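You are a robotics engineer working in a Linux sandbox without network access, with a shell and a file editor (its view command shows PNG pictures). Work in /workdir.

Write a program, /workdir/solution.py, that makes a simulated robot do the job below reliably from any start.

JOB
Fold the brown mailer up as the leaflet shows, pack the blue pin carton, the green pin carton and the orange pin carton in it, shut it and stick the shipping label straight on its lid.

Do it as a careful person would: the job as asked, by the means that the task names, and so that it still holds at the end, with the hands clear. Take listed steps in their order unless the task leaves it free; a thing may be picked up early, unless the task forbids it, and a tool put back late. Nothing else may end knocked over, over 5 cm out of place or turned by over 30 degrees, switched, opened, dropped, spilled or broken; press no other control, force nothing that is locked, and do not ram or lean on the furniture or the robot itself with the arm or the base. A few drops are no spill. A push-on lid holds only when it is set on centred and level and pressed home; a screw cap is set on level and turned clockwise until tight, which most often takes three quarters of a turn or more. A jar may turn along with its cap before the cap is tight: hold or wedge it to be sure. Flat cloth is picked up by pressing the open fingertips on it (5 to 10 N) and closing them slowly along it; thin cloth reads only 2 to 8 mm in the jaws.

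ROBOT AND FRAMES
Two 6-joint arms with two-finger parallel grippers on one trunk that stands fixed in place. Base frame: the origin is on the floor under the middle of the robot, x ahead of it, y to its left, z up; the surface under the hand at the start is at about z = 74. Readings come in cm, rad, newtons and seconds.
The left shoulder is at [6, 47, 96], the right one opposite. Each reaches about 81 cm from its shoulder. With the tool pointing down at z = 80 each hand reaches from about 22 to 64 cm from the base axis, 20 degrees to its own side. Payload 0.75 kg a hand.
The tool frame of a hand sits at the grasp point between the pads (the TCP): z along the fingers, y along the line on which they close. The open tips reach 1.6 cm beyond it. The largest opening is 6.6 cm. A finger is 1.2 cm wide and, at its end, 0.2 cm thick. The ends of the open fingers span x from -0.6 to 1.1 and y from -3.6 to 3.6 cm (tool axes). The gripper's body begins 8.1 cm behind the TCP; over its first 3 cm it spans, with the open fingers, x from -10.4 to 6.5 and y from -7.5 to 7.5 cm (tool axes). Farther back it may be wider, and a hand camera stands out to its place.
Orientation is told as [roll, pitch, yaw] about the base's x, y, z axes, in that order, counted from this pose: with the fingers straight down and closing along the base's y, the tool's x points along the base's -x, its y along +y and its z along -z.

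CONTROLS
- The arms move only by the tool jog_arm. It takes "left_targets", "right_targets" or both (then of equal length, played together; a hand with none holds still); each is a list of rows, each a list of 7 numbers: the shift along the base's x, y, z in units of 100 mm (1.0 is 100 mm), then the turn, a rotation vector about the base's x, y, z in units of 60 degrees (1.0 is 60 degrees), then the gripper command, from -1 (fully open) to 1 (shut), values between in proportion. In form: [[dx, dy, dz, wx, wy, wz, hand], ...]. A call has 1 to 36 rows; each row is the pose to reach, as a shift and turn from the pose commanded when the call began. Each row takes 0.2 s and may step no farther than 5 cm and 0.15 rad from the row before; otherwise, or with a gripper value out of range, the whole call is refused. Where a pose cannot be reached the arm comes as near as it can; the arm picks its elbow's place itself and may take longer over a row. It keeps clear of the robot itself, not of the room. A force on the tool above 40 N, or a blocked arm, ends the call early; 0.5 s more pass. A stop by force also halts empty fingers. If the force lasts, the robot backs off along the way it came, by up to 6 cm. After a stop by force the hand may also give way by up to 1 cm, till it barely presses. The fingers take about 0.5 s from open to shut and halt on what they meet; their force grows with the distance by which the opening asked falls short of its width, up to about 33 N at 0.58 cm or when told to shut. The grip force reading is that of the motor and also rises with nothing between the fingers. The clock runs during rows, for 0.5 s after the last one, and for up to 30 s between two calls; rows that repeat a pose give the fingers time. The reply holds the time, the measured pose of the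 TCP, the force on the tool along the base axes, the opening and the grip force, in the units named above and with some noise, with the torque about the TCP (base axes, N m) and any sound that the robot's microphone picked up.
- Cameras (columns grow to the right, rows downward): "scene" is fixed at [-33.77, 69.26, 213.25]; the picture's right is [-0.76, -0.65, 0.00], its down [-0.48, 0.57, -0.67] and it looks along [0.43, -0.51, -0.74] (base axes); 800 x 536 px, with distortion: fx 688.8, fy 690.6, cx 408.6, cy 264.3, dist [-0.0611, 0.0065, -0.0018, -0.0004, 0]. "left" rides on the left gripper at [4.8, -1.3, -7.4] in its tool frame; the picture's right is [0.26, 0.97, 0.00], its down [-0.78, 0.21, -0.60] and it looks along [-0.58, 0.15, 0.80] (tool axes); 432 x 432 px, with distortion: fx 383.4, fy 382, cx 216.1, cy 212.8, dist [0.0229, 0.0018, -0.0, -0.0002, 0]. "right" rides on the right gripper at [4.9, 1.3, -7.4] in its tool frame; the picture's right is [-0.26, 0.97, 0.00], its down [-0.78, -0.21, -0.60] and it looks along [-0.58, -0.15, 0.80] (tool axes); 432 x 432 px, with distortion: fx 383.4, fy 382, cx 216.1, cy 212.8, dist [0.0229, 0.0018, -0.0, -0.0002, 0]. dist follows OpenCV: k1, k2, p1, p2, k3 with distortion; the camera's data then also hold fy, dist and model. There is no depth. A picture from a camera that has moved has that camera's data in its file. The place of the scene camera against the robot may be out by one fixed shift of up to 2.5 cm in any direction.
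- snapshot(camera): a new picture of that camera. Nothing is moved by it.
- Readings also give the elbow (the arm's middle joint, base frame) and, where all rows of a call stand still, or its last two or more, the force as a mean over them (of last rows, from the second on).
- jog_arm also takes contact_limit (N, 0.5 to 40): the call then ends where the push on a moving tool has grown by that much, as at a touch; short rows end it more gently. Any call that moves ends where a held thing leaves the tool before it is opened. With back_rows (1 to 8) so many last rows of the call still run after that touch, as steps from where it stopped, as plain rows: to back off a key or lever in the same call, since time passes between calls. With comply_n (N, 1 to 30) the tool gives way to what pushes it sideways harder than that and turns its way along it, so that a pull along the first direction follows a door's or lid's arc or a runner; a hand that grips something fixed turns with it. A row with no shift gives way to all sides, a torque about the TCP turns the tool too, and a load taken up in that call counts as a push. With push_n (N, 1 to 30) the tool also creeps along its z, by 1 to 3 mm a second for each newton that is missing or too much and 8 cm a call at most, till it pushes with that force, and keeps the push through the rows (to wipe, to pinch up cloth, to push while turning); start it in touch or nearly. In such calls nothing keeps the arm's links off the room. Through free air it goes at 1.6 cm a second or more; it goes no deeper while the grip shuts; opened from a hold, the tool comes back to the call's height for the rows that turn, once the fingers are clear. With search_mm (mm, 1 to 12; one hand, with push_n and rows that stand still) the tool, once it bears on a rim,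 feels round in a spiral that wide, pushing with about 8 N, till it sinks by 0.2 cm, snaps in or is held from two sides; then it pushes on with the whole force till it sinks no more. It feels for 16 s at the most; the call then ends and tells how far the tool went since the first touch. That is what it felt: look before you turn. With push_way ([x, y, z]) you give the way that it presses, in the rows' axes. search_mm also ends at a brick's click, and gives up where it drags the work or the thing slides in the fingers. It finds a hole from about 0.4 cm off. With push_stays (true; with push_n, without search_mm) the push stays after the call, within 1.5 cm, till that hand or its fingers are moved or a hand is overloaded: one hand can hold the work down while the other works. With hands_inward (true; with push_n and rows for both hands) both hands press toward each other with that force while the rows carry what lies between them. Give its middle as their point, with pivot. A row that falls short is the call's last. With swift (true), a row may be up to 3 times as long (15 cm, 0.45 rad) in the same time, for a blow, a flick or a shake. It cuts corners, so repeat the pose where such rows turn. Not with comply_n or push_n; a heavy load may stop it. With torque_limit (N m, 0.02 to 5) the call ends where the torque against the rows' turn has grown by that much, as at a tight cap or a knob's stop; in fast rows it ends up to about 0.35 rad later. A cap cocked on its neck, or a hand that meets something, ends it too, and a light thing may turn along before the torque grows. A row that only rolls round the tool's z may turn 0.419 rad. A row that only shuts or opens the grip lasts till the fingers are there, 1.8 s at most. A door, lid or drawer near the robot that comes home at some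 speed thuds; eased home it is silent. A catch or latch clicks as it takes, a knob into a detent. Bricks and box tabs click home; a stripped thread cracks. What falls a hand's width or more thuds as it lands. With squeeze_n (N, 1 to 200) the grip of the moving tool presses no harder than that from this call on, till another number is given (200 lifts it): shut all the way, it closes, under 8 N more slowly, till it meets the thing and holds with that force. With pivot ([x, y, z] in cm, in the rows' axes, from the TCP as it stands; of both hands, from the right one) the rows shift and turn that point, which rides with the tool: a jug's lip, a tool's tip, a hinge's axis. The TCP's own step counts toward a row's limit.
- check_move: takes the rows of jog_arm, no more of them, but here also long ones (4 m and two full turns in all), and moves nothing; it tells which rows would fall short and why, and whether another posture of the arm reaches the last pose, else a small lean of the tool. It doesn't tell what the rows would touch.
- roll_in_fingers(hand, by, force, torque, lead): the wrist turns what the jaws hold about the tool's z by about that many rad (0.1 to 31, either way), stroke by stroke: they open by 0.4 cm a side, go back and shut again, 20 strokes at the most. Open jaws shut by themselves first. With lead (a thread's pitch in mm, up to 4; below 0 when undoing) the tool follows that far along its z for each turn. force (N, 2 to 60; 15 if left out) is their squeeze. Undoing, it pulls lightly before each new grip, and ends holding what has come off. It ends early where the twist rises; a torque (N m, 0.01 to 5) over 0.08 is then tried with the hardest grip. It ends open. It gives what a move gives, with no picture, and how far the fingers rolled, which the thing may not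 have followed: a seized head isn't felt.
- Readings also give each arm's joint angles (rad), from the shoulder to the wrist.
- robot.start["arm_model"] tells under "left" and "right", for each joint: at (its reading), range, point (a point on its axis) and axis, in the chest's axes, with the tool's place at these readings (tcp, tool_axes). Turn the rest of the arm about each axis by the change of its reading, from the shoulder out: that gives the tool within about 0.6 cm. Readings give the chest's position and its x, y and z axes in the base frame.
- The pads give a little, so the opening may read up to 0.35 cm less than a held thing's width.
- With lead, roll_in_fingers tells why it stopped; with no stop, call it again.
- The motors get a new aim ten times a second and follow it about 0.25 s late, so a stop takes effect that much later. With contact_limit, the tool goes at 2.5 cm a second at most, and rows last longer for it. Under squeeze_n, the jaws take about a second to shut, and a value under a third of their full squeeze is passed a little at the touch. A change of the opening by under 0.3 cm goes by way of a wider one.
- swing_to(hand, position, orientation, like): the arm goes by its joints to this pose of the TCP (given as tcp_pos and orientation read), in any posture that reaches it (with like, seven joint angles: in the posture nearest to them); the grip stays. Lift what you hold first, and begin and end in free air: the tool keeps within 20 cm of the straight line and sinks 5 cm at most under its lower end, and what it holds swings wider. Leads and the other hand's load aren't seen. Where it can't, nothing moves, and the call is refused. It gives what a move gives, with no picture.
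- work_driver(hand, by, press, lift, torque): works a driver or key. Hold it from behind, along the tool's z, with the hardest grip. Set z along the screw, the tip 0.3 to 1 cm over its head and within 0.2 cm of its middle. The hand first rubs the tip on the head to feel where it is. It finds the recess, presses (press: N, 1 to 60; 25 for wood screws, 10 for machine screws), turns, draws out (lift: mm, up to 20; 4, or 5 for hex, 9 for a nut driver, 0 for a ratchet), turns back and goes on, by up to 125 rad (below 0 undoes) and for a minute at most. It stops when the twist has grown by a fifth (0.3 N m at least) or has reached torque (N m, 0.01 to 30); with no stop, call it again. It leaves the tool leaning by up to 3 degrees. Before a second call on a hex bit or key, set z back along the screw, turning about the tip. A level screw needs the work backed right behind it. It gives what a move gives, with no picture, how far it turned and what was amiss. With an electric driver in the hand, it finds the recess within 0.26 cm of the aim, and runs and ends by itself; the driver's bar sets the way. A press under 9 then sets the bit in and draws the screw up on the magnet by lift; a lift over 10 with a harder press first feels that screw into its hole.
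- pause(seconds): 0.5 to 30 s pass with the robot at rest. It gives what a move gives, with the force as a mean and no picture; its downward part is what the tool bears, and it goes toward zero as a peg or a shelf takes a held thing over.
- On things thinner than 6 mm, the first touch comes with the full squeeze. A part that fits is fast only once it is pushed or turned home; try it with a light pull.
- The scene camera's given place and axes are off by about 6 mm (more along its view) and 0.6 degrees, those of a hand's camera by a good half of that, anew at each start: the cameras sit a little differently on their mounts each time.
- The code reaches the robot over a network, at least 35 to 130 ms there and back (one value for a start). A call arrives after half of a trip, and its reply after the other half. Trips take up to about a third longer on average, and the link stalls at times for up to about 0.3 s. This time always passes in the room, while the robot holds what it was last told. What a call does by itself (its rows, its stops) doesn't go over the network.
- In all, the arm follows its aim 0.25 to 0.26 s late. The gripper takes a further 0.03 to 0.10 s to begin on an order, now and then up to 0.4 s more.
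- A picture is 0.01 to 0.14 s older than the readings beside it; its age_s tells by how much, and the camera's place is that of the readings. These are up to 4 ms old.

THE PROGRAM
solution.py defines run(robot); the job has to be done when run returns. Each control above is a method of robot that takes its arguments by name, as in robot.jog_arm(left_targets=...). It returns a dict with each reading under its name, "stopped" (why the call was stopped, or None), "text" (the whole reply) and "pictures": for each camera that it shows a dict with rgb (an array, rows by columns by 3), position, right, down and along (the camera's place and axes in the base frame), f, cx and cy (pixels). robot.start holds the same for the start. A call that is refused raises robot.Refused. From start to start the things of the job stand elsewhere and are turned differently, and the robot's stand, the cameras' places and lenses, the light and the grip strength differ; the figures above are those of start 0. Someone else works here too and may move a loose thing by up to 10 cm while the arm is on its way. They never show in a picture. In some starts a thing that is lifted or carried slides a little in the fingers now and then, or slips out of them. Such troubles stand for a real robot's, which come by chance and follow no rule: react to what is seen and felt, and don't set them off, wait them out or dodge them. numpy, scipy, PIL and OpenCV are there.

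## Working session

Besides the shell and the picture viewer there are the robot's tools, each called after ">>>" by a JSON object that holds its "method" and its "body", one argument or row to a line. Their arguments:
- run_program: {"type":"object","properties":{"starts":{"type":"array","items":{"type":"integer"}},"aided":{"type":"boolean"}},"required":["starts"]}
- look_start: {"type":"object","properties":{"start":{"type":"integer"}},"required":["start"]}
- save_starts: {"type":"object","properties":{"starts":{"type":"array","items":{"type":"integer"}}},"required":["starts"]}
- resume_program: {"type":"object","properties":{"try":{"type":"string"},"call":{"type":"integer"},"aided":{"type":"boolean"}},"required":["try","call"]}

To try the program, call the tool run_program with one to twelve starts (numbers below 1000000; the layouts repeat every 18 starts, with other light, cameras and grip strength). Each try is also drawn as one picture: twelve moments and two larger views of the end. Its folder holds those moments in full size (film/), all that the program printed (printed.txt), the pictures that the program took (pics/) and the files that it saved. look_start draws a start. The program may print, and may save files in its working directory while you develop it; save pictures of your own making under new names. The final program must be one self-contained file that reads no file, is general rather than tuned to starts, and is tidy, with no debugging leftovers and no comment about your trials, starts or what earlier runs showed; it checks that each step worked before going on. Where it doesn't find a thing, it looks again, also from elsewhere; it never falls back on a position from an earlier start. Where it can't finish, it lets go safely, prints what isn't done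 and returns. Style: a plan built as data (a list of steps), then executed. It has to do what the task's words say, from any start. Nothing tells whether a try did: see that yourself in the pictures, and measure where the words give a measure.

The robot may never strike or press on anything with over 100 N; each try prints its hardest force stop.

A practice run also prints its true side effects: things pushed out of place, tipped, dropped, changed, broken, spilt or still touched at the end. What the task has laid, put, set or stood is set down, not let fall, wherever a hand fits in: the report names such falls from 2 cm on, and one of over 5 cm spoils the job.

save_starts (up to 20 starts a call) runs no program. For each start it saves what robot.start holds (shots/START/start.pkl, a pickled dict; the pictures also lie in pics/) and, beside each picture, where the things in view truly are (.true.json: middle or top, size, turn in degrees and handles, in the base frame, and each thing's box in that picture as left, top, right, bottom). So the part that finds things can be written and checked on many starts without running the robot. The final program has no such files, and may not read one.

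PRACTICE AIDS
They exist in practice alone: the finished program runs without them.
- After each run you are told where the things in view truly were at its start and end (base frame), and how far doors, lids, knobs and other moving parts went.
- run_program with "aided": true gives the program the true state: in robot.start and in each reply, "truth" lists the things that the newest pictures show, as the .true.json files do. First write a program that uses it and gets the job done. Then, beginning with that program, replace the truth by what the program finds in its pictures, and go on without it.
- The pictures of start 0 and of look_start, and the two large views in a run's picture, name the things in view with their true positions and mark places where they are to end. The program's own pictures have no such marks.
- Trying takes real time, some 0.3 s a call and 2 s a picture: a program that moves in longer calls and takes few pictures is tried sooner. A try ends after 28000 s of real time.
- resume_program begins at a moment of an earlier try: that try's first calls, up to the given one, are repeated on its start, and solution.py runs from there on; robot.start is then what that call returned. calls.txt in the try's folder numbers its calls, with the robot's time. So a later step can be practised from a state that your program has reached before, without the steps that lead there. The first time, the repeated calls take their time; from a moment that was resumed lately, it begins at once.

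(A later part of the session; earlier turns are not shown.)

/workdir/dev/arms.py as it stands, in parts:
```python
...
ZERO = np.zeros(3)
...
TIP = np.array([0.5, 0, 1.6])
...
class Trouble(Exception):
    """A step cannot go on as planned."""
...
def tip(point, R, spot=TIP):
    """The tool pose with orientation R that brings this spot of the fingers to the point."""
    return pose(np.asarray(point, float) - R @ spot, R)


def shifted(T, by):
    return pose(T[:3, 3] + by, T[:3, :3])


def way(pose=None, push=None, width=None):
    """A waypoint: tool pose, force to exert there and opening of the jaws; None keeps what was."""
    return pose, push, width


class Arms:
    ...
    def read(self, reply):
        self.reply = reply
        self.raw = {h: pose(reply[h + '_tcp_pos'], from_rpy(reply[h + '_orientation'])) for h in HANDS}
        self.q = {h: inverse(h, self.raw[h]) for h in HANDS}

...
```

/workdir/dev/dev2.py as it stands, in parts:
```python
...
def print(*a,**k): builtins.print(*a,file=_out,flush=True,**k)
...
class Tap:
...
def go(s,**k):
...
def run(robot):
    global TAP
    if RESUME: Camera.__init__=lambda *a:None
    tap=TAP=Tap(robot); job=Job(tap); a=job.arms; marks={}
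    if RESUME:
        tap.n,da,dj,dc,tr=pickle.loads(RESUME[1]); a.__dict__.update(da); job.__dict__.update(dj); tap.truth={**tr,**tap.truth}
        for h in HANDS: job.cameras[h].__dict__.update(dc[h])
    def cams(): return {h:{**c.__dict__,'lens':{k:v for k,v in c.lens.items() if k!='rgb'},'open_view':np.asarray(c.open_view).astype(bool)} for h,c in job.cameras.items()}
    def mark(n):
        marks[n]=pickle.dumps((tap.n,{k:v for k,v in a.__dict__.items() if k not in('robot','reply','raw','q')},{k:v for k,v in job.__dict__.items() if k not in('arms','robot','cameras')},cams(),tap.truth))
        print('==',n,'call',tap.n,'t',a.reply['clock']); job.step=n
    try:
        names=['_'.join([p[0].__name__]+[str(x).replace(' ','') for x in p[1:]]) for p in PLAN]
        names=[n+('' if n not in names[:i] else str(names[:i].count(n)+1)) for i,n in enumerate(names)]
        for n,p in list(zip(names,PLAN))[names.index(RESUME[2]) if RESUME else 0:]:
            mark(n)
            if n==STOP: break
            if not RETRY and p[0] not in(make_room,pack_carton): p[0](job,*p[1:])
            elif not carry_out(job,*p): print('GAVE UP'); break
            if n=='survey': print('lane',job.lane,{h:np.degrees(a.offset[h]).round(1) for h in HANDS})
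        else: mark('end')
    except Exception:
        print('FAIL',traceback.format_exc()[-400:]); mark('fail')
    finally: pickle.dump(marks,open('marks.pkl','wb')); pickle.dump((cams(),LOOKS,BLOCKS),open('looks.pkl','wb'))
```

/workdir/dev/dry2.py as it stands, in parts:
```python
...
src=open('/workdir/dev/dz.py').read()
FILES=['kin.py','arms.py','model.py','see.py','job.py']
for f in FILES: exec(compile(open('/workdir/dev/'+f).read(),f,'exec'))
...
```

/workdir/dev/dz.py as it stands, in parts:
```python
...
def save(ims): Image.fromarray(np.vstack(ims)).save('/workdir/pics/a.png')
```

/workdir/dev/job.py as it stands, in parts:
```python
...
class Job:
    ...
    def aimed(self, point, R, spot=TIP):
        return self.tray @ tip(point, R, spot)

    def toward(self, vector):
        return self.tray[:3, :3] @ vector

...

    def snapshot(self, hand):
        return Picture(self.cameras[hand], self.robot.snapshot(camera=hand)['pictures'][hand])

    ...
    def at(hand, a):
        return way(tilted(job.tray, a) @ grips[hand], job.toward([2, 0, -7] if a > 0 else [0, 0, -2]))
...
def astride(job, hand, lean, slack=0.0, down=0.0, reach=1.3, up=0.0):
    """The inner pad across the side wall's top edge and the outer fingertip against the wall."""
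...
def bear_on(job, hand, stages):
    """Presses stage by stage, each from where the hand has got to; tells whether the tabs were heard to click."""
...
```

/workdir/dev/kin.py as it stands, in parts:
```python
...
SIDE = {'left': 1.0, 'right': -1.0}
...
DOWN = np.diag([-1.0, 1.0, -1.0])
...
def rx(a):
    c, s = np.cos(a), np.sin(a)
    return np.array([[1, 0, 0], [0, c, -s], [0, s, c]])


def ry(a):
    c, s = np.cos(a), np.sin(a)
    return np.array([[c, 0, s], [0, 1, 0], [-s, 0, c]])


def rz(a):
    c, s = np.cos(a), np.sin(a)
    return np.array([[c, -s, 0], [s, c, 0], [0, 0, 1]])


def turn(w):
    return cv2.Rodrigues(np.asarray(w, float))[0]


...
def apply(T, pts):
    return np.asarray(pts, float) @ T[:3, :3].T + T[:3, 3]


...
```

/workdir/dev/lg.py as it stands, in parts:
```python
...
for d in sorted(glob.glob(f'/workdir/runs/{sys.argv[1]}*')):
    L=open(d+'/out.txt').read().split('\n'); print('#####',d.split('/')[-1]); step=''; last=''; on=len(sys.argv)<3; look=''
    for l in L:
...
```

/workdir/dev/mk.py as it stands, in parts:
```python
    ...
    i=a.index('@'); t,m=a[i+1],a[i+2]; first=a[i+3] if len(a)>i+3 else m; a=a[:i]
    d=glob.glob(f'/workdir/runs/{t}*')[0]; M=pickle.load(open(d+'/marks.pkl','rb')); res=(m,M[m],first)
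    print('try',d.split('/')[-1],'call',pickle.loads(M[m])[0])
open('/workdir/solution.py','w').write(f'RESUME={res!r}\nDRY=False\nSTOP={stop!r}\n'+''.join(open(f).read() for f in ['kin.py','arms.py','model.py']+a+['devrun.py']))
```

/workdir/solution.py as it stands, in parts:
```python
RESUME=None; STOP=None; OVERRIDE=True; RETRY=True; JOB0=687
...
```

```bash
cd /workdir/dev; cat > mk2.py <<'E'
# python3 mk2.py [override] [retry] [% stop] [# nsteps] [@ TRY:mark[:first] ...] [+ extra.py]
import sys,pickle,glob,re
a=sys.argv[1:]; res=[]; stop=None; extra=''; n=99
if '+' in a: i=a.index('+'); extra=open(a[i+1]).read(); a=a[:i]+a[i+2:]
if '%' in a: i=a.index('%'); stop=a[i+1]; a=a[:i]+a[i+2:]
if 'n' in a: i=a.index('n'); n=int(a[i+1]); a=a[:i]+a[i+2:]
if '@' in a:
    i=a.index('@')
    for spec in a[i+1:]:
        t,m,*first=spec.split(':'); first=(first or [m])[0]
        d=sorted(glob.glob(f'/workdir/runs/{t}')+glob.glob(f'/workdir/runs/{t}_*'))[0]; M=pickle.load(open(d+'/marks.pkl','rb'))
        st=list(pickle.loads(M[m])); snaps={int(l.split()[0].rstrip(':.')) for l in open(d+'/calls.txt') if 'snapshot' in l}
        while st[0] in snaps: st[0]-=1
        clock=float(re.search(rf'^== {re.escape(m)} call \d+ t (\S+)',open(d+'/out.txt').read(),re.M).group(1))
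        res.append((clock,pickle.dumps(tuple(st)),first)); print('try',d.split('/')[-1],'call',st[0],'t',clock)
    a=a[:i]
lib=''.join(open(f).read() for f in ['kin.py','arms.py','model.py','see.py'])
open('/workdir/solution.py','w').write(f'RESUMES={res!r}; STOP={stop!r}; NSTEPS={n}; OVERRIDE={"override" in a}; RETRY={"retry" in a}; JOB0={lib.count(chr(10))+1}\n'+lib+open('job.py').read()+extra+open('dev2.py').read())
E
python3 - <<'E'
s=open('dev2.py').read()
s=s.replace("    global TAP\n","    global TAP\n    RESUME=min(RESUMES,key=lambda r:abs(r[0]-robot.start['clock'])) if RESUMES and robot.start['clock']>1 else None\n")
s=s.replace("[names.index(RESUME[2]) if RESUME else 0:]:","[names.index(RESUME[2]) if RESUME else 0:][:NSTEPS]:")
open('dev2.py','w').write(s)
E
cat > sl.sh <<'E'
#!/bin/bash
# sl.sh RUN from to keep-regex : slice of a log with fewer creases
for d in /workdir/runs/$1*; do echo "## ${d##*/}"; awk -v a="^== $2" -v b="^== $3" '$0~a{p=1} ($0~b && $3!="" && b!="^== "){if(p&&!($0~a))p=0} p' $d/out.txt | python3 -c "
import sys,re
keep=re.compile(r'''$4''' or '.'); hand='$5'
for l in sys.stdin:
    l=l.rstrip()
    if l.startswith(' .') and '|' in l:
        a,b=l.split('|'); w=b.split(); i=next(k for k,x in enumerate(w) if x.startswith('t') and x[1:].isdigit())
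        if hand=='l': a=re.sub(r' r: .*','',a)
        if hand=='r': a=re.sub(r' l: .*? r:',' r:',a)
        l=a+'|'+' '.join(w[:i+1]+[x for x in w[i+1:] if keep.match(x)])
        l=re.sub(r'\s+',' ',l).replace('. ',' ').replace('.]',']').replace('[ ','[')
    print(l[:210].replace('; the commanded pose is now the measured one','').replace(' (the readings are from after the stop)',''))
"; done
E
chmod +x sl.sh
cat > e1.py <<'E'
def lock_side(job, hand):
    arms = job.arms
    s = SIDE[hand]
    def inward(w, f):
        return way(w[0], w[1] + job.toward([0, -s * f, 0]), w[2])
    arms.go(step=1.2, **{hand: [astride(job, hand, 15, 1.5, reach=2.2, up=0.3), astride(job, hand, 40, 1.5, up=1.0),
                                inward(astride(job, hand, 63, 0.6, reach=1.0, up=1.3), 4)]})
    arms.go(step=0.6, **{hand: [inward(astride(job, hand, 63, 0.3, 6, 1.0, 0.3), 3)]})
    locked = bear_on(job, hand, ([(63, 2.0, 12, 1.0)], [(63, 2.0, 22, 1.0)], [(63, 2.0, 30, 1.0)], [(60, 2.0, 33, 1.0)], [(56, 2.0, 33, 1.0)], [(50, 1.5, 32, 1.0)]))
    arms.go(step=1.2, **{hand: [astride(job, hand, 47, 0.8, 0, 1.0, 0.3), astride(job, hand, 20, 1.5, 0, 2.2), astride(job, hand, 3, 1.3, 0, 3.2)]})
    if not locked:
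        arms.options = {'squeeze_n': 24}
        arms.go(hold=4, **{hand: astride(job, hand, 3, -2, 0, 3.2)})
        locked = bear_on(job, hand, [[(lean, -2, down, 3.2)] for lean, down in ((6, 24), (2, 29), (6, 31), (0, 33), (5, 34), (-2, 34), (8, 34))])
    arms.options = {'squeeze_n': 200}
    arms.go(**{hand: [way(None, ZERO), way(None, None, 3.0), way(), astride(job, hand, 0, 2, up=5)]})
    if not locked:
        raise Trouble(f'the {hand} wall has not clicked home')
PLAN=[(globals()[p[0].__name__],*p[1:]) for p in PLAN]
E
python3 mk2.py override n 1 + e1.py @ 077_start13:lock_side_left 077_start10:lock_side_right
```

```text
try 077_start13 call 188 t 350.7
try 077_start10 call 135 t 227.9
```

>>> {"method": "resume_program", "body": {
  "try": "077_start13",
  "call": 188,
  "aided": true
}}

```text
start 13: the program ran to its end; ended at 384 s after 18 calls; force stops 0; side effects: mailer front is still touched; picture: runs/078_start13/film.png
truly, at the start (base frame, cm): brown mailer middle [28.0, 8.6, 74.1], turned -82.0 degrees; blue pin carton middle [50.4, 32.8, 74.8], turned -150.0 degrees; brown mailer inside top [28.4, 8.7, 74.3], turned -82.0 degrees; green pin carton middle [27.0, 43.8, 74.8], turned 9.0 degrees; orange pin carton middle [49.8, 48.2, 74.8], turned -15.0 degrees; shipping label middle [32.5, -36.3, 81.5], turned -60.0 degrees; brown mailer right outer wall middle [30.1, -5.7, 74.1], turned to -0.0 degrees (shut 90.0, open 0.0); brown mailer right wall top middle [30.7, -9.7, 74.1], turned to 0.0 degrees (shut 90.0, open 0.0); brown mailer right front ear middle [20.8, -5.6, 74.1], turned to -0.0 degrees (shut 90.0, open 0.0); brown mailer right back ear middle [39.0, -3.0, 74.1], turned to 0.0 degrees (shut 90.0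, open 0.0); brown mailer front wall middle [18.9, 7.3, 74.1], turned to -0.0 degrees (shut 90.0, open 0.0); brown mailer right inner wall middle [31.2, -13.6, 74.1], turned to 0.0 degrees (shut 90.0, open 0.0); brown mailer back wall middle [37.3, 9.9, 74.1], turned to -0.0 degrees (shut 90.0, open 0.0); brown mailer left lid wing middle [44.5, 23.5, 74.1], turned to 0.0 degrees (shut 90.0, open 0.0); brown mailer right lid wing middle [48.0, -1.1, 74.1], turned to 0.0 degrees (shut 90.0, open 0.0); brown mailer left back ear middle [35.3, 22.8, 74.1], turned to 0.0 degrees (shut 90.0, open 0.0)
truly, at the end (base frame, cm): brown mailer middle [42.1, -2.4, 74.2], turned -95.0 degrees; blue pin carton middle [39.8, 55.9, 74.8], turned -150.0 degrees; brown mailer inside top [42.5, -2.5, 74.3], turned -95.0 degrees; green pin carton middle [27.0, 43.8, 74.8], turned 9.0 degrees; orange pin carton middle [49.8, 48.2, 74.8], turned -15.0 degrees; shipping label middle [32.5, -36.3, 81.5], turned -60.0 degrees; brown mailer right front ear middle [38.0, -12.6, 77.8], turned to 89.5 degrees (shut 90.0, open 0.0); brown mailer left inner wall middle [43.1, 9.5, 81.6], turned to 77.5 degrees (shut 90.0, open 0.0); brown mailer front wall middle [36.4, -2.0, 77.8], turned to 87.6 degrees (shut 90.0, open 0.0); brown mailer left lid wing middle [48.6, 9.5, 86.9], turned to -0.9 degrees (shut 90.0, open 0.0); brown mailer right inner wall middle [41.3, -12.5, 78.0], turned to 100.2 degrees (shut 90.0, open 0.0); brown mailer right outer wall middle [41.3, -13.2, 77.8], turned to 89.7 degrees (shut 90.0, open 0.0); brown mailer left wall top middle [43.4, 12.9, 80.2], turned to 33.9 degrees (shut 90.0, open 0.0); brown mailer right wall top middle [41.3, -12.9, 81.5], turned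 to 79.1 degrees (shut 90.0, open 0.0); brown mailer left front ear middle [39.7, 8.5, 77.8], turned to 84.8 degrees (shut 90.0, open 0.0); brown mailer left outer wall middle [43.2, 10.6, 77.0], turned to 51.3 degrees (shut 90.0, open 0.0)
truly, parts that move: brown mailer right outer wall turns from 90 (shut) to 0 (open) degrees: -0 at the start, -3.3 to 92.1 on the way, 89.7 at the end; brown mailer right wall top turns from 90 (shut) to 0 (open) degrees: 0 at the start, -3.6 to 93 on the way, 79.1 at the end; brown mailer right front ear turns from 90 (shut) to 0 (open) degrees: -0 at the start, -0 to 156.1 on the way, 89.5 at the end; brown mailer right back ear turns from 90 (shut) to 0 (open) degrees: 0 at the start, -32.7 to 165.6 on the way, 89.5 at the end; brown mailer front wall turns from 90 (shut) to 0 (open) degrees: -0 at the start, -0 to 102.5 on the way, 87.6 at the end; brown mailer right inner wall turns from 90 (shut) to 0 (open) degrees: 0 at the start, 0 to 131.4 on the way, 100.2 at the end; brown mailer back wall turns from 90 (shut) to 0 (open) degrees: -0 at the start, -0 to 150.1 on the way, 91 at the end; brown mailer left lid wing turns from 90 (shut) to 0 (open) degrees: 0 at the start, -0.9 to 1.2 on the way, -0.9 at the end
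```

>>> {"method": "resume_program", "body": {
  "try": "077_start10",
  "call": 135,
  "aided": true
}}

```text
start 10: the program ran to its end; ended at 259 s after 19 calls; force stops 0; side effects: mailer front is still touched; picture: runs/079_start10/film.png
truly, at the start (base frame, cm): brown mailer middle [34.1, -7.0, 74.1], turned -72.0 degrees; blue pin carton middle [54.7, 21.0, 74.8], turned -43.0 degrees; brown mailer inside top [34.4, -6.8, 74.3], turned -72.0 degrees; green pin carton middle [33.3, 28.4, 74.8], turned 25.0 degrees; orange pin carton middle [40.0, 44.4, 74.8], turned 114.0 degrees; shipping label middle [35.6, -43.1, 81.5], turned -113.0 degrees; brown mailer front wall middle [25.2, -9.8, 74.1], turned to -0.0 degrees (shut 90.0, open 0.0); brown mailer back wall middle [42.9, -4.1, 74.1], turned to -0.0 degrees (shut 90.0, open 0.0); brown mailer right outer wall middle [38.5, -20.8, 74.1], turned to -0.0 degrees (shut 90.0, open 0.0); brown mailer left inner wall middle [27.2, 14.4, 74.1], turned to 0.0 degrees (shut 90.0, open 0.0); brown mailer right front ear middle [29.3, -22.2, 74.1], turned to -0.0 degrees (shut 90.0, open 0.0); brown mailer right back ear middle [46.7, -16.6, 74.1], turned to 0.0 degrees (shut 90.0, open 0.0); brown mailer left wall top middle [28.4, 10.6, 74.1], turned to 0.0 degrees (shut 90.0, open 0.0); brown mailer left back ear middle [38.8, 8.2, 74.1], turned to 0.0 degrees (shut 90.0, open 0.0); brown mailer right wall top middle [39.7, -24.6, 74.1], turned to 0.0 degrees (shut 90.0, open 0.0); brown mailer left outer wall middle [29.6, 6.8, 74.1], turned to -0.0 degrees (shut 90.0, open 0.0)
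truly, at the end (base frame, cm): brown mailer middle [43.0, 2.0, 74.2], turned -88.0 degrees; blue pin carton middle [56.1, 34.4, 74.8], turned -30.0 degrees; brown mailer inside top [43.4, 2.0, 74.3], turned -88.0 degrees; green pin carton middle [31.9, 40.1, 74.8], turned 90.0 degrees; orange pin carton middle [40.0, 44.4, 74.8], turned 114.0 degrees; brown mailer right inner wall middle [43.4, -10.1, 81.8], turned to 72.1 degrees (shut 90.0, open 0.0); brown mailer left front ear middle [36.8, 14.8, 77.7], turned to 0.1 degrees (shut 90.0, open 0.0); brown mailer right wall top middle [43.5, -13.5, 80.2], turned to 36.0 degrees (shut 90.0, open 0.0); brown mailer front wall middle [37.2, 1.8, 77.8], turned to 86.9 degrees (shut 90.0, open 0.0); brown mailer right front ear middle [40.0, -8.8, 77.8], turned to 85.8 degrees (shut 90.0, open 0.0); brown mailer right lid wing middle [51.6, -10.1, 86.6], turned to 0.1 degrees (shut 90.0, open 0.0); brown mailer right back ear middle [47.2, -8.5, 78.1], turned to 87.0 degrees (shut 90.0, open 0.0); brown mailer right outer wall middle [43.4, -11.1, 77.0], turned to 50.7 degrees (shut 90.0, open 0.0); brown mailer left outer wall middle [42.6, 16.5, 74.2], turned to 0.4 degrees (shut 90.0, open 0.0); brown mailer left back ear middle [49.0, 15.2, 77.6], turned to -0.5 degrees (shut 90.0, open 0.0); brown mailer left wall top middle [42.5, 20.5, 74.2], turned to 0.7 degrees (shut 90.0, open 0.0)
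truly, parts that move: brown mailer front wall turns from 90 (shut) to 0 (open) degrees: -0 at the start, -0 to 102 on the way, 86.9 at the end; brown mailer back wall turns from 90 (shut) to 0 (open) degrees: -0 at the start, -0 to 142.1 on the way, 80.6 at the end; brown mailer right outer wall turns from 90 (shut) to 0 (open) degrees: -0 at the start, -3 to 90.9 on the way, 50.7 at the end; brown mailer left inner wall turns from 90 (shut) to 0 (open) degrees: 0 at the start, -0.1 to 72.3 on the way, 32.9 at the end; brown mailer right front ear turns from 90 (shut) to 0 (open) degrees: -0 at the start, -0 to 158.9 on the way, 85.8 at the end; brown mailer right back ear turns from 90 (shut) to 0 (open) degrees: 0 at the start, -12.2 to 165.9 on the way, 87 at the end; brown mailer left wall top turns from 90 (shut) to 0 (open) degrees: 0 at the start, 0 to 9.2 on the way, 0.7 at the end; brown mailer left back ear turns from 90 (shut) to 0 (open) degrees: 0 at the start, -12.2 to 0.1 on the way, -0.5 at the end
```

```bash
cd /workdir/dev; ls ../runs | tail -2; ./sl.sh 078 lock "" 'front|back|L[oti][=~]' l;  ./sl.sh 079 lock "" 'front|back|R[oti][=~]' r
```

```text
078_start13
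079_start10
## 078_start13
== lock_side_left call 188 t 350.7
 .[189] lock_side:822 l: e[-0.4 -0.5 0.2] F[-0 2 1] w4.62|[42 -2.3] y-4 t0 front=87 back~91 Lo=88 Lt=30 Li=77
 .[190] lock_side:824 l: e[-0.6 -0.3 -0.3] F[-2 3 5] w4.35|[42 -2.3] y-4 t0 front=87 back~91 Lo=86 Lt=35 Li=87
 .[191] bear_on:576 l: e[-0.8 -0.6 -0.2] F[-3 2 12] w6.19|[42 -2.3] y-4 t0 front=87 back~91 Lo=73 Lt=31 Li=86
 .[192] bear_on:576 l: e[-0.1 -0 -0.1] F[5 4 16] w6.24|[42 -2.3] y-4 t0 front=87 back~91 Lo=73 Lt=28 Li=89
 .[193] bear_on:576 l: e[-0 -0 -0.1] F[3 5 24] w6.33|[42 -2.3] y-4 t0 front=87 back~91 Lo=74 Lt=25 Li=92
 .[194] bear_on:576 l: e[-0.1 -0.4 -0.1] F[7 1 19] w5.89|[42 -2.3] y-4 t0 front=88 back~91 Lo=78 Lt=22 Li=95
 .[195] bear_on:576 l: e[-0 -0.2 -0.1] F[7 2 21] w5.5|[42 -2.3] y-4 t0 front=89 back~91 Lo=80 Lt=15 Li=103
 .[196] bear_on:576 l: e[-0 0 -0.2] F[4 4 20] w4.95|[42 -2.3] y-4 t0 front=89 back~91 Lo=81 Lt=9 Li=110
 .[197] lock_side:826 l: e[-0.6 -1.8 1.8] F[-7 3 14] w2.82|[42.2 -2.5] y-5 t0 front=90 back~91 Lo=88 Lt=-2 Li=124
 .[198] lock_side:829 l: e[-0.3 -0.8 0.9] F[-0 -0 1] w2.06|[42.2 -2.5] y-5 t0 front=89 back~91 Lo=89 Lt=21 Li=130
 .[199] bear_on:576 l: e[-0.2 -0.5 0.1] F[2 -3 22] w0.96|[42.2 -2.5] y-5 t0 front=88 back~91 Lo=90 Lt=54 Li=123
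 .[200] bear_on:576 l: e[-0.1 -0 -0.1] F[0 1 26] w0.85|[42.2 -2.5] y-5 t0 front=88 back~91 Lo=90 Lt=60 Li=120
 .[201] bear_on:576 l: e[0 0 0] F[6 -5 24] w0.92|[42.2 -2.5] y-5 t0 front=88 back~91 Lo=90 Lt=60 Li=119
 .[202] bear_on:576 l: e[-0.1 -0.1 -0.1] F[1 0 27] w0.82|[42.2 -2.5] y-5 t0 front=88 back~91 Lo=90 Lt=61 Li=119
 .[203] bear_on:576 l: e[0.1 0.1 -0 ] F[4 -4 28] w0.89|[42.2 -2.5] y-5 t0 front=88 back~91 Lo=90 Lt=61 Li=119
 .[204] bear_on:576 l: e[-0.1 -0.2 -0.1] F[2 -1 28] w0.82|[42.2 -2.5] y-5 t0 front=88 back~91 Lo=90 Lt=61 Li=119
 .[205] bear_on:576 l: e[0.1 0.2 -0 ] F[5 -4 28] w0.96|[42.2 -2.5] y-5 t0 front=88 back~91 Lo=90 Lt=61 Li=119
 .[206] lock_side:832 l: e[-0 0.2 -0.4] F[1 1 -1] w2.97|[42.1 -2.4] y-5 t0 front=88 back~91 Lo~90 Lt=34 Li=78
FAIL Traceback (most recent call last):
  File "solution.py", line 1602, in run
    if not RETRY and p[0] not in(make_room,pack_carton): p[0](job,*p[1:])
                                                         ~~~~^^^^^^^^^^^^
  File "solution.py", line 1521, in lock_side
    raise Trouble(f'the {hand} wall has not clicked home')
<run_path>.Trouble: the left wall has not clicked home

== fail call 206 t 383.9
## 079_start10
== lock_side_right call 135 t 227.9
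 .[136] lock_side:822 r: e[-0.2 0.3 0.1] F[-3 -2 2] w4.64 |[43.2 2.1] y3 t0 front=86 back~78 Ro=90 Rt=26 Ri=72
 .[137] lock_side:824 r: e[-0.3 0.2 -0 ] F[-3 -8 9] w4.4 |[43.2 2.1] y3 t0 front=86 back~78 Ro=90 Rt=32 Ri=85
 .[138] bear_on:576 r: e[-0.6 0.6 -0.1] F[2 0 9] w6.21 |[43.2 2.1] y3 t0 front=86 back~78 Ro=84 Rt=26 Ri=92
 .[139] bear_on:576 r: e[-0.1 0.3 -0.3] F[9 2 14] w6.34 |[43.2 2.1] y2 t0 front=86 back=78 Ro=87 Rt=22 Ri=97
 .[140] bear_on:576 r: e[-0 0.1 -0.2] F[3 -8 25] w6.41 |[43.2 2.1] y2 t0 front=86 back=79 Ro=89 Rt=22 Ri=101
 .[141] bear_on:576 r: e[-0.1 0.1 -0.5] F[7 -2 20] w5.97 |[43.1 2.1] y2 t0 front=86 back=79 Ro=88 Rt=60 Ri=83
 .[142] bear_on:576 r: e[-0.1 0.2 -0.4] F[6 -3 20] w5.58 |[43.1 2.1] y2 t0 front=86 back=79 Ro=89 Rt=67 Ri=82
 .[143] bear_on:576 r: e[-0 -0.1 -0.5] F[8 -3 19] w4.81 |[43.1 2.1] y2 t0 front=86 back=80 Ro=89 Rt=68 Ri=83
   ! 144 ['stopped in row 9 (right hand): the held thing left the tool']
 .[145] lock_side:826 r: e[-0.9 0.8 -0.1] F[-3 -2 4] w2.45 |[43 1.9] y1 t0 front=87 back=78 Ro=90 Rt=49 Ri=110
 .[146] lock_side:829 r: e[-0.6 0.1 -0.2] F[-7 -6 6] w1.04 |[43.1 2 ] y2 t0 front=87 back=78 Ro=90 Rt=51 Ri=124
 .[147] bear_on:576 r: e[-0.5 0 -0.3] F[-4 -3 31] w1.0 |[43.1 2 ] y2 t0 front=87 back=79 Ro=90 Rt=53 Ri=123
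 .[148] bear_on:576 r: e[-0.1 -0 -0.1] F[-1 -4 28] w0.87 |[43.1 2 ] y2 t0 front=87 back=79 Ro=90 Rt=56 Ri=122
 .[149] bear_on:576 r: e[0 -0.1 -0 ] F[6 4 27] w0.92 |[43.1 2 ] y2 t0 front=87 back=80 Ro=90 Rt=57 Ri=122
 .[150] bear_on:576 r: e[-0.1 0.1 -0.2] F[-1 -3 30] w0.82 |[43.1 2 ] y2 t0 front=87 back=80 Ro=90 Rt=58 Ri=121
 .[151] bear_on:576 r: e[0.1 -0.1 -0.1] F[7 6 29] w0.88 |[43.1 2 ] y2 t0 front=87 back=80 Ro=90 Rt=59 Ri=121
 .[152] bear_on:576 r: e[-0.1 0.2 -0.2] F[1 -2 30] w0.82 |[43.1 2 ] y2 t0 front=87 back=80 Ro=90 Rt=60 Ri=120
 .[153] bear_on:576 r: e[0.1 -0.2 -0.3] F[5 4 32] w0.97 |[43.1 2 ] y2 t0 front=87 back=81 Ro=90 Rt=60 Ri=119
 .[154] lock_side:832 r: e[-0.4 -0 -0.9] F[1 -1 -2] w2.99 |[43 2] y2 t0 front=87 back~81 Ro=51 Rt=36 Ri=72
FAIL Traceback (most recent call last):
  File "solution.py", line 1602, in run
    if not RETRY and p[0] not in(make_room,pack_carton): p[0](job,*p[1:])
                                                         ~~~~^^^^^^^^^^^^
  File "solution.py", line 1521, in lock_side
    raise Trouble(f'the {hand} wall has not clicked home')
<run_path>.Trouble: the right wall has not clicked home

== fail call 154 t 258.9
```

```bash
cd /workdir; python3 -c "
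from PIL import Image
a=Image.open('shots/0/pics/000_left.png').convert('RGB'); b=Image.open('runs/077_start7/film/07_241s.png').convert('RGB'); print(b.size)
a=a.resize((864,864),Image.LANCZOS); o=Image.new('RGB',(864+b.size[0],864)); o.paste(a,(0,0)); o.paste(b,(864,0)); o.save('pics/a.png')"; ls runs/077_start7/pics | head -5; ls pics | head -50
```

```text
(640, 400)
000_left.json
000_left.png
000_right.json
000_right.png
000_scene.json
a.png
blank.png
leaf.png
m0.png
m1.png
m2.png
```

View /workdir/pics/a.png

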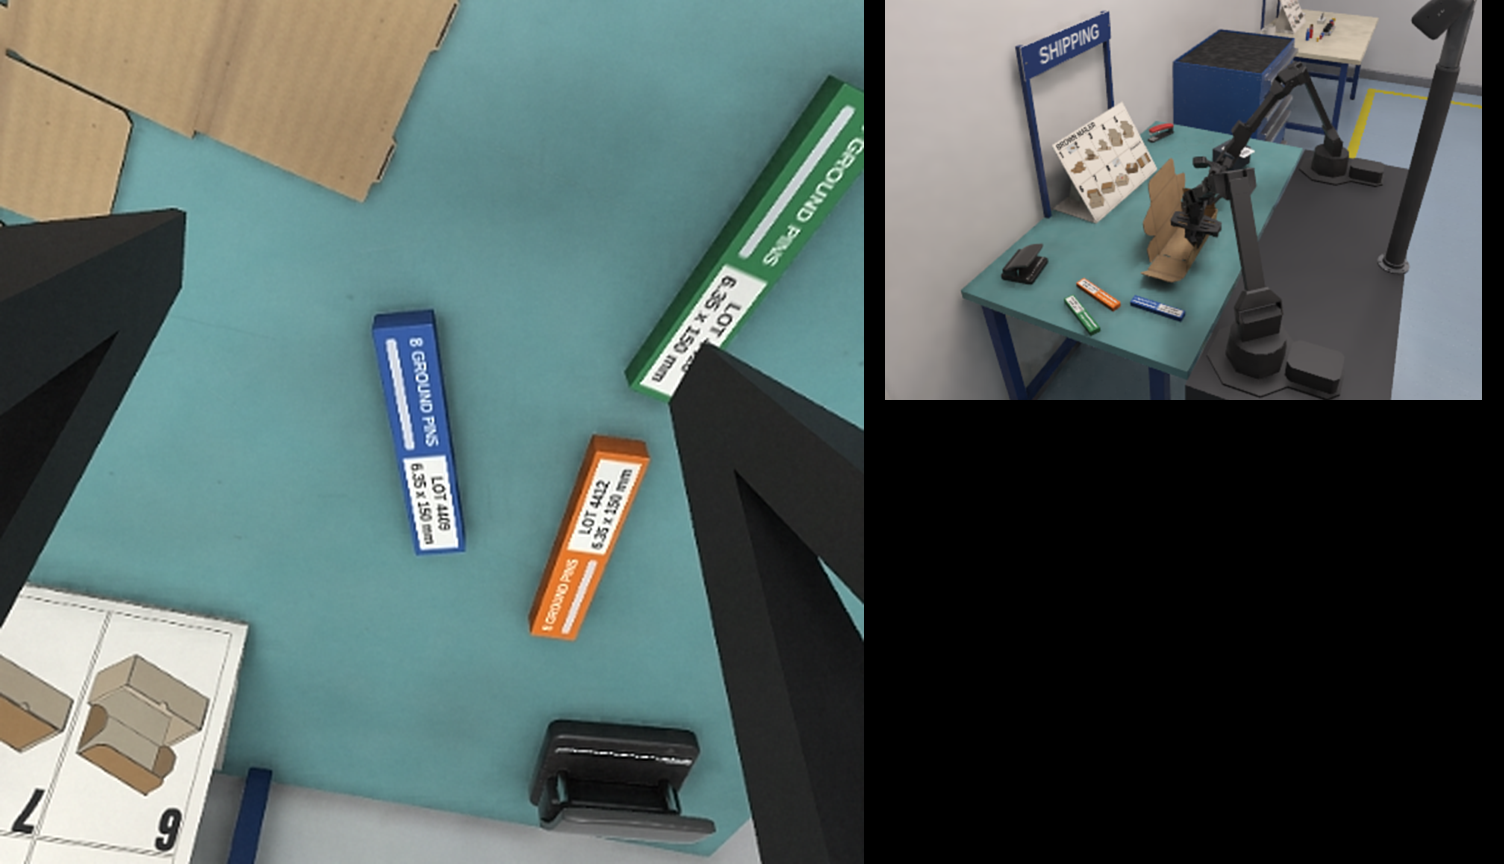

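```bash
cd /workdir/dev; cat > e1.py <<'E'
def lock_side(job, hand):
    arms = job.arms
    s = SIDE[hand]
    def pad(lean, slack, down, thrust, reach=1.0, up=0.0):
        T, _, w = astride(job, hand, lean, slack, 0, reach, up)
        return way(shifted(T, slip), job.toward([0, -s * thrust, -down]), min(w, 6.6))
    slip = np.zeros(3)
    arms.go(step=1.2, **{hand: [astride(job, hand, 15, 1.5, reach=2.2, up=0.3), astride(job, hand, 40, 1.5, up=1.0), pad(63, 0.3, 0, 5, 1.0, 1.3)]})
    arms.go(step=0.6, **{hand: [pad(63, 0.0, 8, 7, 1.0, 0.3)]})
    for stage in ([(63, 0.0, 18, 10)], [(63, 0.5, 20, 11), (63, 1.0, 20, 11), (63, 1.5, 20, 11), (63, 2.0, 20, 11)], [(63, 2.4, 27, 14)], [(63, 2.4, 30, 15)], [(58, 2.9, 30, 14)], [(52, 3.0, 30, 12)]):
        slip += arms.at(hand)[:3, 3] - arms.aim[hand][:3, 3]
        arms.go(step=0.2, angle=0.05, hold=1, **{hand: [pad(*k) for k in stage]})
    arms.go(step=1.2, **{hand: [astride(job, hand, 47, 1.8, 0, 1.5, 0.5), astride(job, hand, 20, 1.5, 0, 2.2), astride(job, hand, 3, 1.3, 0, 3.2)]})
    arms.options = {'squeeze_n': 24}
    arms.go(hold=4, **{hand: astride(job, hand, 3, -2, 0, 3.2)})
    locked = bear_on(job, hand, [[(lean, -2, down, 3.2)] for lean, down in ((6, 24), (2, 29), (6, 31), (0, 33))])
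    arms.options = {'squeeze_n': 200}
    arms.go(**{hand: [way(None, ZERO), way(None, None, 3.0), way(), astride(job, hand, 0, 2, up=5)]})
PLAN=[(globals()[p[0].__name__],*p[1:]) for p in PLAN]
E
python3 mk2.py override n 1 + e1.py @ 077_start13:lock_side_left 077_start10:lock_side_right
```

```text
try 077_start13 call 188 t 350.7
try 077_start10 call 135 t 227.9
```

>>> {"method": "resume_program", "body": {
  "try": "077_start13",
  "call": 188,
  "aided": true
}}

```text
start 13: the program ran to its end; ended at 386 s after 19 calls; force stops 0; side effects: mailer front is still touched; picture: runs/080_start13/film.png
truly, at the start (base frame, cm): brown mailer middle [28.0, 8.6, 74.1], turned -82.0 degrees; blue pin carton middle [50.4, 32.8, 74.8], turned -150.0 degrees; brown mailer inside top [28.4, 8.7, 74.3], turned -82.0 degrees; green pin carton middle [27.0, 43.8, 74.8], turned 9.0 degrees; orange pin carton middle [49.8, 48.2, 74.8], turned -15.0 degrees; shipping label middle [32.5, -36.3, 81.5], turned -60.0 degrees; brown mailer right outer wall middle [30.1, -5.7, 74.1], turned to -0.0 degrees (shut 90.0, open 0.0); brown mailer right wall top middle [30.7, -9.7, 74.1], turned to 0.0 degrees (shut 90.0, open 0.0); brown mailer right front ear middle [20.8, -5.6, 74.1], turned to -0.0 degrees (shut 90.0, open 0.0); brown mailer right back ear middle [39.0, -3.0, 74.1], turned to 0.0 degrees (shut 90.0, open 0.0); brown mailer front wall middle [18.9, 7.3, 74.1], turned to -0.0 degrees (shut 90.0, open 0.0); brown mailer right inner wall middle [31.2, -13.6, 74.1], turned to 0.0 degrees (shut 90.0, open 0.0); brown mailer back wall middle [37.3, 9.9, 74.1], turned to -0.0 degrees (shut 90.0, open 0.0); brown mailer left lid wing middle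 [44.5, 23.5, 74.1], turned to 0.0 degrees (shut 90.0, open 0.0); brown mailer right lid wing middle [48.0, -1.1, 74.1], turned to 0.0 degrees (shut 90.0, open 0.0); brown mailer left back ear middle [35.3, 22.8, 74.1], turned to 0.0 degrees (shut 90.0, open 0.0)
truly, at the end (base frame, cm): brown mailer middle [41.6, -2.1, 74.1], turned -92.0 degrees; blue pin carton middle [39.8, 55.9, 74.8], turned -150.0 degrees; brown mailer inside top [42.0, -2.1, 74.3], turned -92.0 degrees; green pin carton middle [27.0, 43.8, 74.8], turned 9.0 degrees; orange pin carton middle [49.8, 48.2, 74.8], turned -15.0 degrees; shipping label middle [32.5, -36.3, 81.5], turned -60.0 degrees; brown mailer right front ear middle [37.8, -12.4, 77.8], turned to 89.5 degrees (shut 90.0, open 0.0); brown mailer left lid wing middle [47.9, 10.1, 86.9], turned to -0.9 degrees (shut 90.0, open 0.0); brown mailer left inner wall middle [42.2, 10.0, 81.7], turned to 77.2 degrees (shut 90.0, open 0.0); brown mailer front wall middle [35.7, -1.8, 77.8], turned to 85.8 degrees (shut 90.0, open 0.0); brown mailer right inner wall middle [41.2, -12.2, 78.0], turned to 100.2 degrees (shut 90.0, open 0.0); brown mailer right outer wall middle [41.2, -12.9, 77.8], turned to 89.7 degrees (shut 90.0, open 0.0); brown mailer right wall top middle [41.2, -12.6, 81.5], turned to 79.1 degrees (shut 90.0, open 0.0); brown mailer left wall top middle [42.3, 13.4, 80.2], turned to 32.0 degrees (shut 90.0, open 0.0); brown mailer left back ear middle [45.2, 8.4, 77.6], turned to 87.1 degrees (shut 90.0, open 0.0); brown mailer left front ear middle [38.7, 8.9, 77.8], turned to 83.4 degrees (shut 90.0, open 0.0)
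truly, parts that move: brown mailer right outer wall turns from 90 (shut) to 0 (open) degrees: -0 at the start, -0 to 89.7 on the way, 89.7 at the end; brown mailer right wall top turns from 90 (shut) to 0 (open) degrees: 0 at the start, 0 to 79.2 on the way, 79.1 at the end; brown mailer right front ear turns from 90 (shut) to 0 (open) degrees: -0 at the start, -0 to 89.5 on the way, 89.5 at the end; brown mailer right back ear turns from 90 (shut) to 0 (open) degrees: 0 at the start, 0 to 0 on the way, 0 at the end; brown mailer front wall turns from 90 (shut) to 0 (open) degrees: -0 at the start, -0 to 87.1 on the way, 85.8 at the end; brown mailer right inner wall turns from 90 (shut) to 0 (open) degrees: 0 at the start, 0 to 100.2 on the way, 100.2 at the end; brown mailer back wall turns from 90 (shut) to 0 (open) degrees: -0 at the start, -0 to -0 on the way, -0 at the end; brown mailer left lid wing turns from 90 (shut) to 0 (open) degrees: 0 at the start, -0.9 to 0 on the way, -0.9 at the end
```

>>> {"method": "resume_program", "body": {
  "try": "077_start10",
  "call": 135,
  "aided": true
}}

```text
start 10: the program ran to its end; ended at 259 s after 17 calls; force stops 0; side effects: mailer front is still touched; picture: runs/081_start10/film.png
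truly, at the start (base frame, cm): brown mailer middle [34.1, -7.0, 74.1], turned -72.0 degrees; blue pin carton middle [54.7, 21.0, 74.8], turned -43.0 degrees; brown mailer inside top [34.4, -6.8, 74.3], turned -72.0 degrees; green pin carton middle [33.3, 28.4, 74.8], turned 25.0 degrees; orange pin carton middle [40.0, 44.4, 74.8], turned 114.0 degrees; shipping label middle [35.6, -43.1, 81.5], turned -113.0 degrees; brown mailer front wall middle [25.2, -9.8, 74.1], turned to -0.0 degrees (shut 90.0, open 0.0); brown mailer back wall middle [42.9, -4.1, 74.1], turned to -0.0 degrees (shut 90.0, open 0.0); brown mailer right outer wall middle [38.5, -20.8, 74.1], turned to -0.0 degrees (shut 90.0, open 0.0); brown mailer left inner wall middle [27.2, 14.4, 74.1], turned to 0.0 degrees (shut 90.0, open 0.0); brown mailer right front ear middle [29.3, -22.2, 74.1], turned to -0.0 degrees (shut 90.0, open 0.0); brown mailer right back ear middle [46.7, -16.6, 74.1], turned to 0.0 degrees (shut 90.0, open 0.0); brown mailer left wall top middle [28.4, 10.6, 74.1], turned to 0.0 degrees (shut 90.0, open 0.0); brown mailer left back ear middle [38.8, 8.2, 74.1], turned to 0.0 degrees (shut 90.0, open 0.0); brown mailer right wall top middle [39.7, -24.6, 74.1], turned to 0.0 degrees (shut 90.0, open 0.0); brown mailer left outer wall middle [29.6, 6.8, 74.1], turned to -0.0 degrees (shut 90.0, open 0.0)
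truly, at the end (base frame, cm): brown mailer middle [43.1, 1.9, 74.2], turned -88.0 degrees; blue pin carton middle [56.1, 34.4, 74.8], turned -30.0 degrees; brown mailer inside top [43.5, 1.9, 74.3], turned -88.0 degrees; green pin carton middle [31.9, 40.1, 74.8], turned 90.0 degrees; orange pin carton middle [40.0, 44.4, 74.8], turned 114.0 degrees; brown mailer right inner wall middle [43.5, -10.4, 82.1], turned to 72.3 degrees (shut 90.0, open 0.0); brown mailer left front ear middle [36.7, 14.7, 77.6], turned to 0.1 degrees (shut 90.0, open 0.0); brown mailer right wall top middle [43.7, -13.6, 80.2], turned to 31.0 degrees (shut 90.0, open 0.0); brown mailer front wall middle [37.1, 1.7, 77.8], turned to 85.8 degrees (shut 90.0, open 0.0); brown mailer right lid wing middle [51.8, -10.2, 86.6], turned to 0.1 degrees (shut 90.0, open 0.0); brown mailer right front ear middle [40.1, -8.9, 77.8], turned to 85.8 degrees (shut 90.0, open 0.0); brown mailer right back ear middle [47.4, -8.6, 78.1], turned to 86.9 degrees (shut 90.0, open 0.0); brown mailer right outer wall middle [43.6, -11.2, 77.0], turned to 50.9 degrees (shut 90.0, open 0.0); brown mailer left outer wall middle [42.5, 16.4, 74.2], turned to 0.2 degrees (shut 90.0, open 0.0); brown mailer left wall top middle [42.3, 20.4, 74.2], turned to 0.7 degrees (shut 90.0, open 0.0); brown mailer left back ear middle [48.9, 15.2, 77.6], turned to -0.5 degrees (shut 90.0, open 0.0)
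truly, parts that move: brown mailer front wall turns from 90 (shut) to 0 (open) degrees: -0 at the start, -0 to 87.5 on the way, 85.8 at the end; brown mailer back wall turns from 90 (shut) to 0 (open) degrees: -0 at the start, -0 to 80.3 on the way, 80.3 at the end; brown mailer right outer wall turns from 90 (shut) to 0 (open) degrees: -0 at the start, -0 to 90.7 on the way, 50.9 at the end; brown mailer left inner wall turns from 90 (shut) to 0 (open) degrees: 0 at the start, 0 to 0 on the way, 0 at the end; brown mailer right front ear turns from 90 (shut) to 0 (open) degrees: -0 at the start, -0 to 95.2 on the way, 85.8 at the end; brown mailer right back ear turns from 90 (shut) to 0 (open) degrees: 0 at the start, 0 to 92.9 on the way, 86.9 at the end; brown mailer left wall top turns from 90 (shut) to 0 (open) degrees: 0 at the start, 0 to 0.7 on the way, 0.7 at the end; brown mailer left back ear turns from 90 (shut) to 0 (open) degrees: 0 at the start, -0.5 to 0 on the way, -0.5 at the end
```

```bash
cd /workdir/dev; ./sl.sh 080 lock "" 'front|back|L[oti][=~]' l;  ./sl.sh 081 lock "" 'front|back|R[oti][=~]' r
```

```text
## 080_start13
== lock_side_left call 188 t 350.7
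 .[189] lock_side:824 l: e[-0.5 -0.5 0.1] F[-1 3 1] w4.39|[42 -2.4] y-4 t0 front=87 back~91 Lo=90 Lt=30 Li=77
 .[190] lock_side:825 l: e[-0.6 -0.4 -0.2] F[-2 6 8] w4.09|[42 -2.4] y-4 t0 front=87 back~91 Lo=90 Lt=37 Li=85
 .[191] lock_side:828 l: e[-0 0 0.1] F[2 10 22] w4.14|[42 -2.4] y-4 t0 front=87 back~91 Lo=90 Lt=40 Li=97
 .[192] lock_side:828 l: e[-1.3 -0.8 -1.1] F[3 -0 8] w6.22|[41.9 -2.3] y-3 t0 front=87 back~91 Lo=84 Lt=36 Li=94
 .[193] lock_side:828 l: e[-0.5 -0.2 -0.1] F[2 12 29] w6.55|[41.9 -2.3] y-3 t0 front=87 back~91 Lo=84 Lt=36 Li=94
 .[194] lock_side:828 l: e[-0 0 0] F[6 11 28] w6.55|[41.9 -2.3] y-3 t0 front=87 back~91 Lo=84 Lt=35 Li=94
   ! 195 ['stopped in row 3 (left hand): the held thing left the tool']
 .[196] lock_side:828 l: e[-0.3 -0.4 -0.4] F[10 1 12] w6.21|[41.8 -2.2] y-3 t0 front=87 back~91 Lo=86 Lt=36 Li=98
   ! 197 ['stopped in row 4 (left hand): the held thing left the tool']
   ! 198 ['stopped in row 1 (left hand): the held thing left the tool']
 .[199] lock_side:828 l: e[-0.6 -0.2 -0.7] F[9 -1 12] w5.76|[41.5 -2 ] y-1 t0 front=87 back~91 Lo=87 Lt=33 Li=106
   ! 200 ['stopped in row 14 (left hand): the held thing left the tool']
 .[201] lock_side:829 l: e[-0.3 -0.8 0.7] F[-3 2 1] w2.44|[41.7 -1.8] y-2 t0 front=86 back~91 Lo=88 Lt=38 Li=112
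 .[202] lock_side:831 l: e[0.1 -0.1 0.7] F[-5 7 5] w0.97|[41.7 -1.9] y-3 t0 front=86 back~91 Lo=90 Lt=47 Li=126
 .[203] bear_on:576 l: e[0.1 -0 0.5] F[0 0 26] w0.94|[41.8 -2 ] y-3 t0 front=86 back~91 Lo=90 Lt=55 Li=122
 .[204] bear_on:576 l: e[-0.1 -0 -0.1] F[2 0 20] w0.85|[41.8 -2 ] y-3 t0 front=86 back~91 Lo=90 Lt=59 Li=120
 .[205] bear_on:576 l: e[-0 0 0] F[8 -9 17] w0.9|[41.7 -2 ] y-3 t0 front=86 back~91 Lo=90 Lt=60 Li=120
 .[206] bear_on:576 l: e[-0.1 0 -0.2] F[-3 4 23] w0.85|[41.7 -2 ] y-3 t0 front=86 back~91 Lo=90 Lt=61 Li=119
 .[207] lock_side:834 l: e[0.2 -0.2 0.4] F[3 -4 -0] w2.95|[41.6 -2.1] y-2 t0 front=86 back~91 Lo=51 Lt=32 Li=77
== end call 207 t 385.6
## 081_start10
== lock_side_right call 135 t 227.9
 .[136] lock_side:824 r: e[-0.2 0.2 0.1] F[-4 -5 3] w4.35 |[43.2 2.1] y3 t0 front=86 back~78 Ro=90 Rt=26 Ri=72
 .[137] lock_side:825 r: e[-0.2 0.1 0 ] F[-2 -7 10] w4.15 |[43.2 2.1] y3 t0 front=86 back~78 Ro=90 Rt=33 Ri=86
 .[138] lock_side:828 r: e[0 0.1 0.1] F[1 -13 22] w4.23 |[43.2 2.1] y3 t0 front=86 back=78 Ro=91 Rt=40 Ri=96
 .[139] lock_side:828 r: e[-1.2 0.9 -1.1] F[4 1 11] w6.43 |[43.1 2.1] y2 t0 front=86 back~78 Ro=87 Rt=41 Ri=88
 .[140] lock_side:828 r: e[-0.1 0.1 0.1] F[4 -12 29] w6.6 |[43.1 2.1] y2 t0 front=86 back=78 Ro=86 Rt=42 Ri=87
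 .[141] lock_side:828 r: e[0 0 -0] F[0 -15 32] w6.6 |[43.1 2.1] y2 t0 front=86 back=78 Ro=86 Rt=42 Ri=87
   ! 142 ['stopped in row 3 (right hand): the held thing left the tool']
 .[143] lock_side:828 r: e[-0.7 0.5 -0.5] F[6 -7 16] w6.32 |[43 2] y2 t0 front=88 back=78 Ro=87 Rt=32 Ri=101
 .[144] lock_side:828 r: e[-0.5 0.3 -0.6] F[9 1 13] w5.87 |[42.9 2 ] y1 t0 front=87 back=78 Ro=88 Rt=35 Ri=103
   ! 145 ['stopped in row 8 (right hand): the held thing left the tool']
 .[146] lock_side:829 r: e[-0.6 1.4 1.3] F[-14 -14 19] w2.57 |[43.3 2.1] y4 t0 front=85 back=79 Ro=91 Rt=17 Ri=121
 .[147] lock_side:831 r: e[-0.3 0 -0 ] F[-8 -6 8] w1.0 |[43.3 2 ] y3 t0 front=85 back=79 Ro=90 Rt=51 Ri=124
 .[148] bear_on:576 r: e[-0.2 -0.1 -0.1] F[-5 -3 32] w0.95 |[43.3 2 ] y3 t0 front=85 back=80 Ro=90 Rt=55 Ri=122
 .[149] bear_on:576 r: e[-0.1 -0 -0.1] F[-3 -3 29] w0.87 |[43.3 2 ] y3 t0 front=85 back=80 Ro=90 Rt=57 Ri=122
 .[150] bear_on:576 r: e[0 -0 -0.1] F[1 2 30] w0.92 |[43.3 2 ] y3 t0 front=85 back=80 Ro=90 Rt=59 Ri=121
 .[151] bear_on:576 r: e[-0 0.1 -0.1] F[-1 -2 30] w0.83 |[43.3 2 ] y3 t0 front=85 back=80 Ro=90 Rt=59 Ri=120
 .[152] lock_side:834 r: e[0.2 -0.4 -0.7] F[2 3 -1] w3.03 |[43.1 1.9] y2 t0 front=86 back~80 Ro=51 Rt=31 Ri=72
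== end call 152 t 258.9
```

```bash
cd /workdir/dev; cat > e1.py <<'E'
def flatten_top(job, hand):
    arms, s = job.arms, SIDE[hand]

    def backing(swing, up, down=0.0, thrust=4.0):
        R = rz(s * np.radians(swing)) @ rx(-s * np.radians(32)) @ ry(np.radians(np.interp(swing, (0, 72), (-18, 6)))) @ DOWN
        return way(job.aimed([-2.4, s * 10.97, 5.7 + up], R, np.array([np.interp(swing, (0, 30), (0.5, 1.1)), s * 2.4, 1.6])), job.toward([0, -s * thrust, -down]), 4.8)

    def pressing(swing, tilt, down, thrust):
        T, spot = arms.at(hand), TIP - [0, s * 2.5, 0]
        return way(tip(apply(T, spot), turn(job.toward(np.radians([s * tilt, 0, s * swing]))) @ T[:3, :3], spot), job.toward([0, -s * thrust, -down]))
    arms.go(step=1.2, **{hand: [astride(job, hand, 15, 1.5, reach=2.2, up=0.3), backing(0, 0.8), backing(40, 0.9), backing(72, 0.9)]})
    arms.go(step=0.5, hold=1, **{hand: backing(72, 0, 14, 5)})
    arms.go(angle=0.08, **{hand: pressing(18, 0, 16, 6)})
    arms.go(**{hand: pressing(0, 0, 26, 9)})
    arms.go(**{hand: pressing(0, 5, 32, 7)})
    arms.go(**{hand: pressing(0, 4, 33, 4)})
    arms.go(angle=0.08, **{hand: pressing(-14, -6, 12, 5)})
    arms.go(step=0.5, **{hand: backing(72, 0.9)})
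    arms.go(step=1.2, **{hand: [backing(40, 0.9), backing(0, 0.8)]})


def lock_side(job, hand):
    arms = job.arms
    flatten_top(job, hand)
    arms.go(step=1.2, **{hand: [astride(job, hand, 20, 2.0, 0, 2.2), astride(job, hand, 3, 1.3, 0, 3.2)]})
    arms.options = {'squeeze_n': 24}
    arms.go(hold=4, **{hand: astride(job, hand, 3, -2, 0, 3.2)})
    locked = bear_on(job, hand, [[(lean, -2, down, 3.2)] for lean, down in ((6, 24), (2, 29), (6, 31), (0, 33))])
    arms.options = {'squeeze_n': 200}
    arms.go(**{hand: [way(None, ZERO), way(None, None, 3.0), way(), astride(job, hand, 0, 2, up=5)]})
PLAN=[(globals()[p[0].__name__],*p[1:]) for p in PLAN]
E
python3 mk2.py override n 1 + e1.py @ 077_start13:lock_side_left 077_start10:lock_side_right
```

```text
try 077_start13 call 188 t 350.7
try 077_start10 call 135 t 227.9
```

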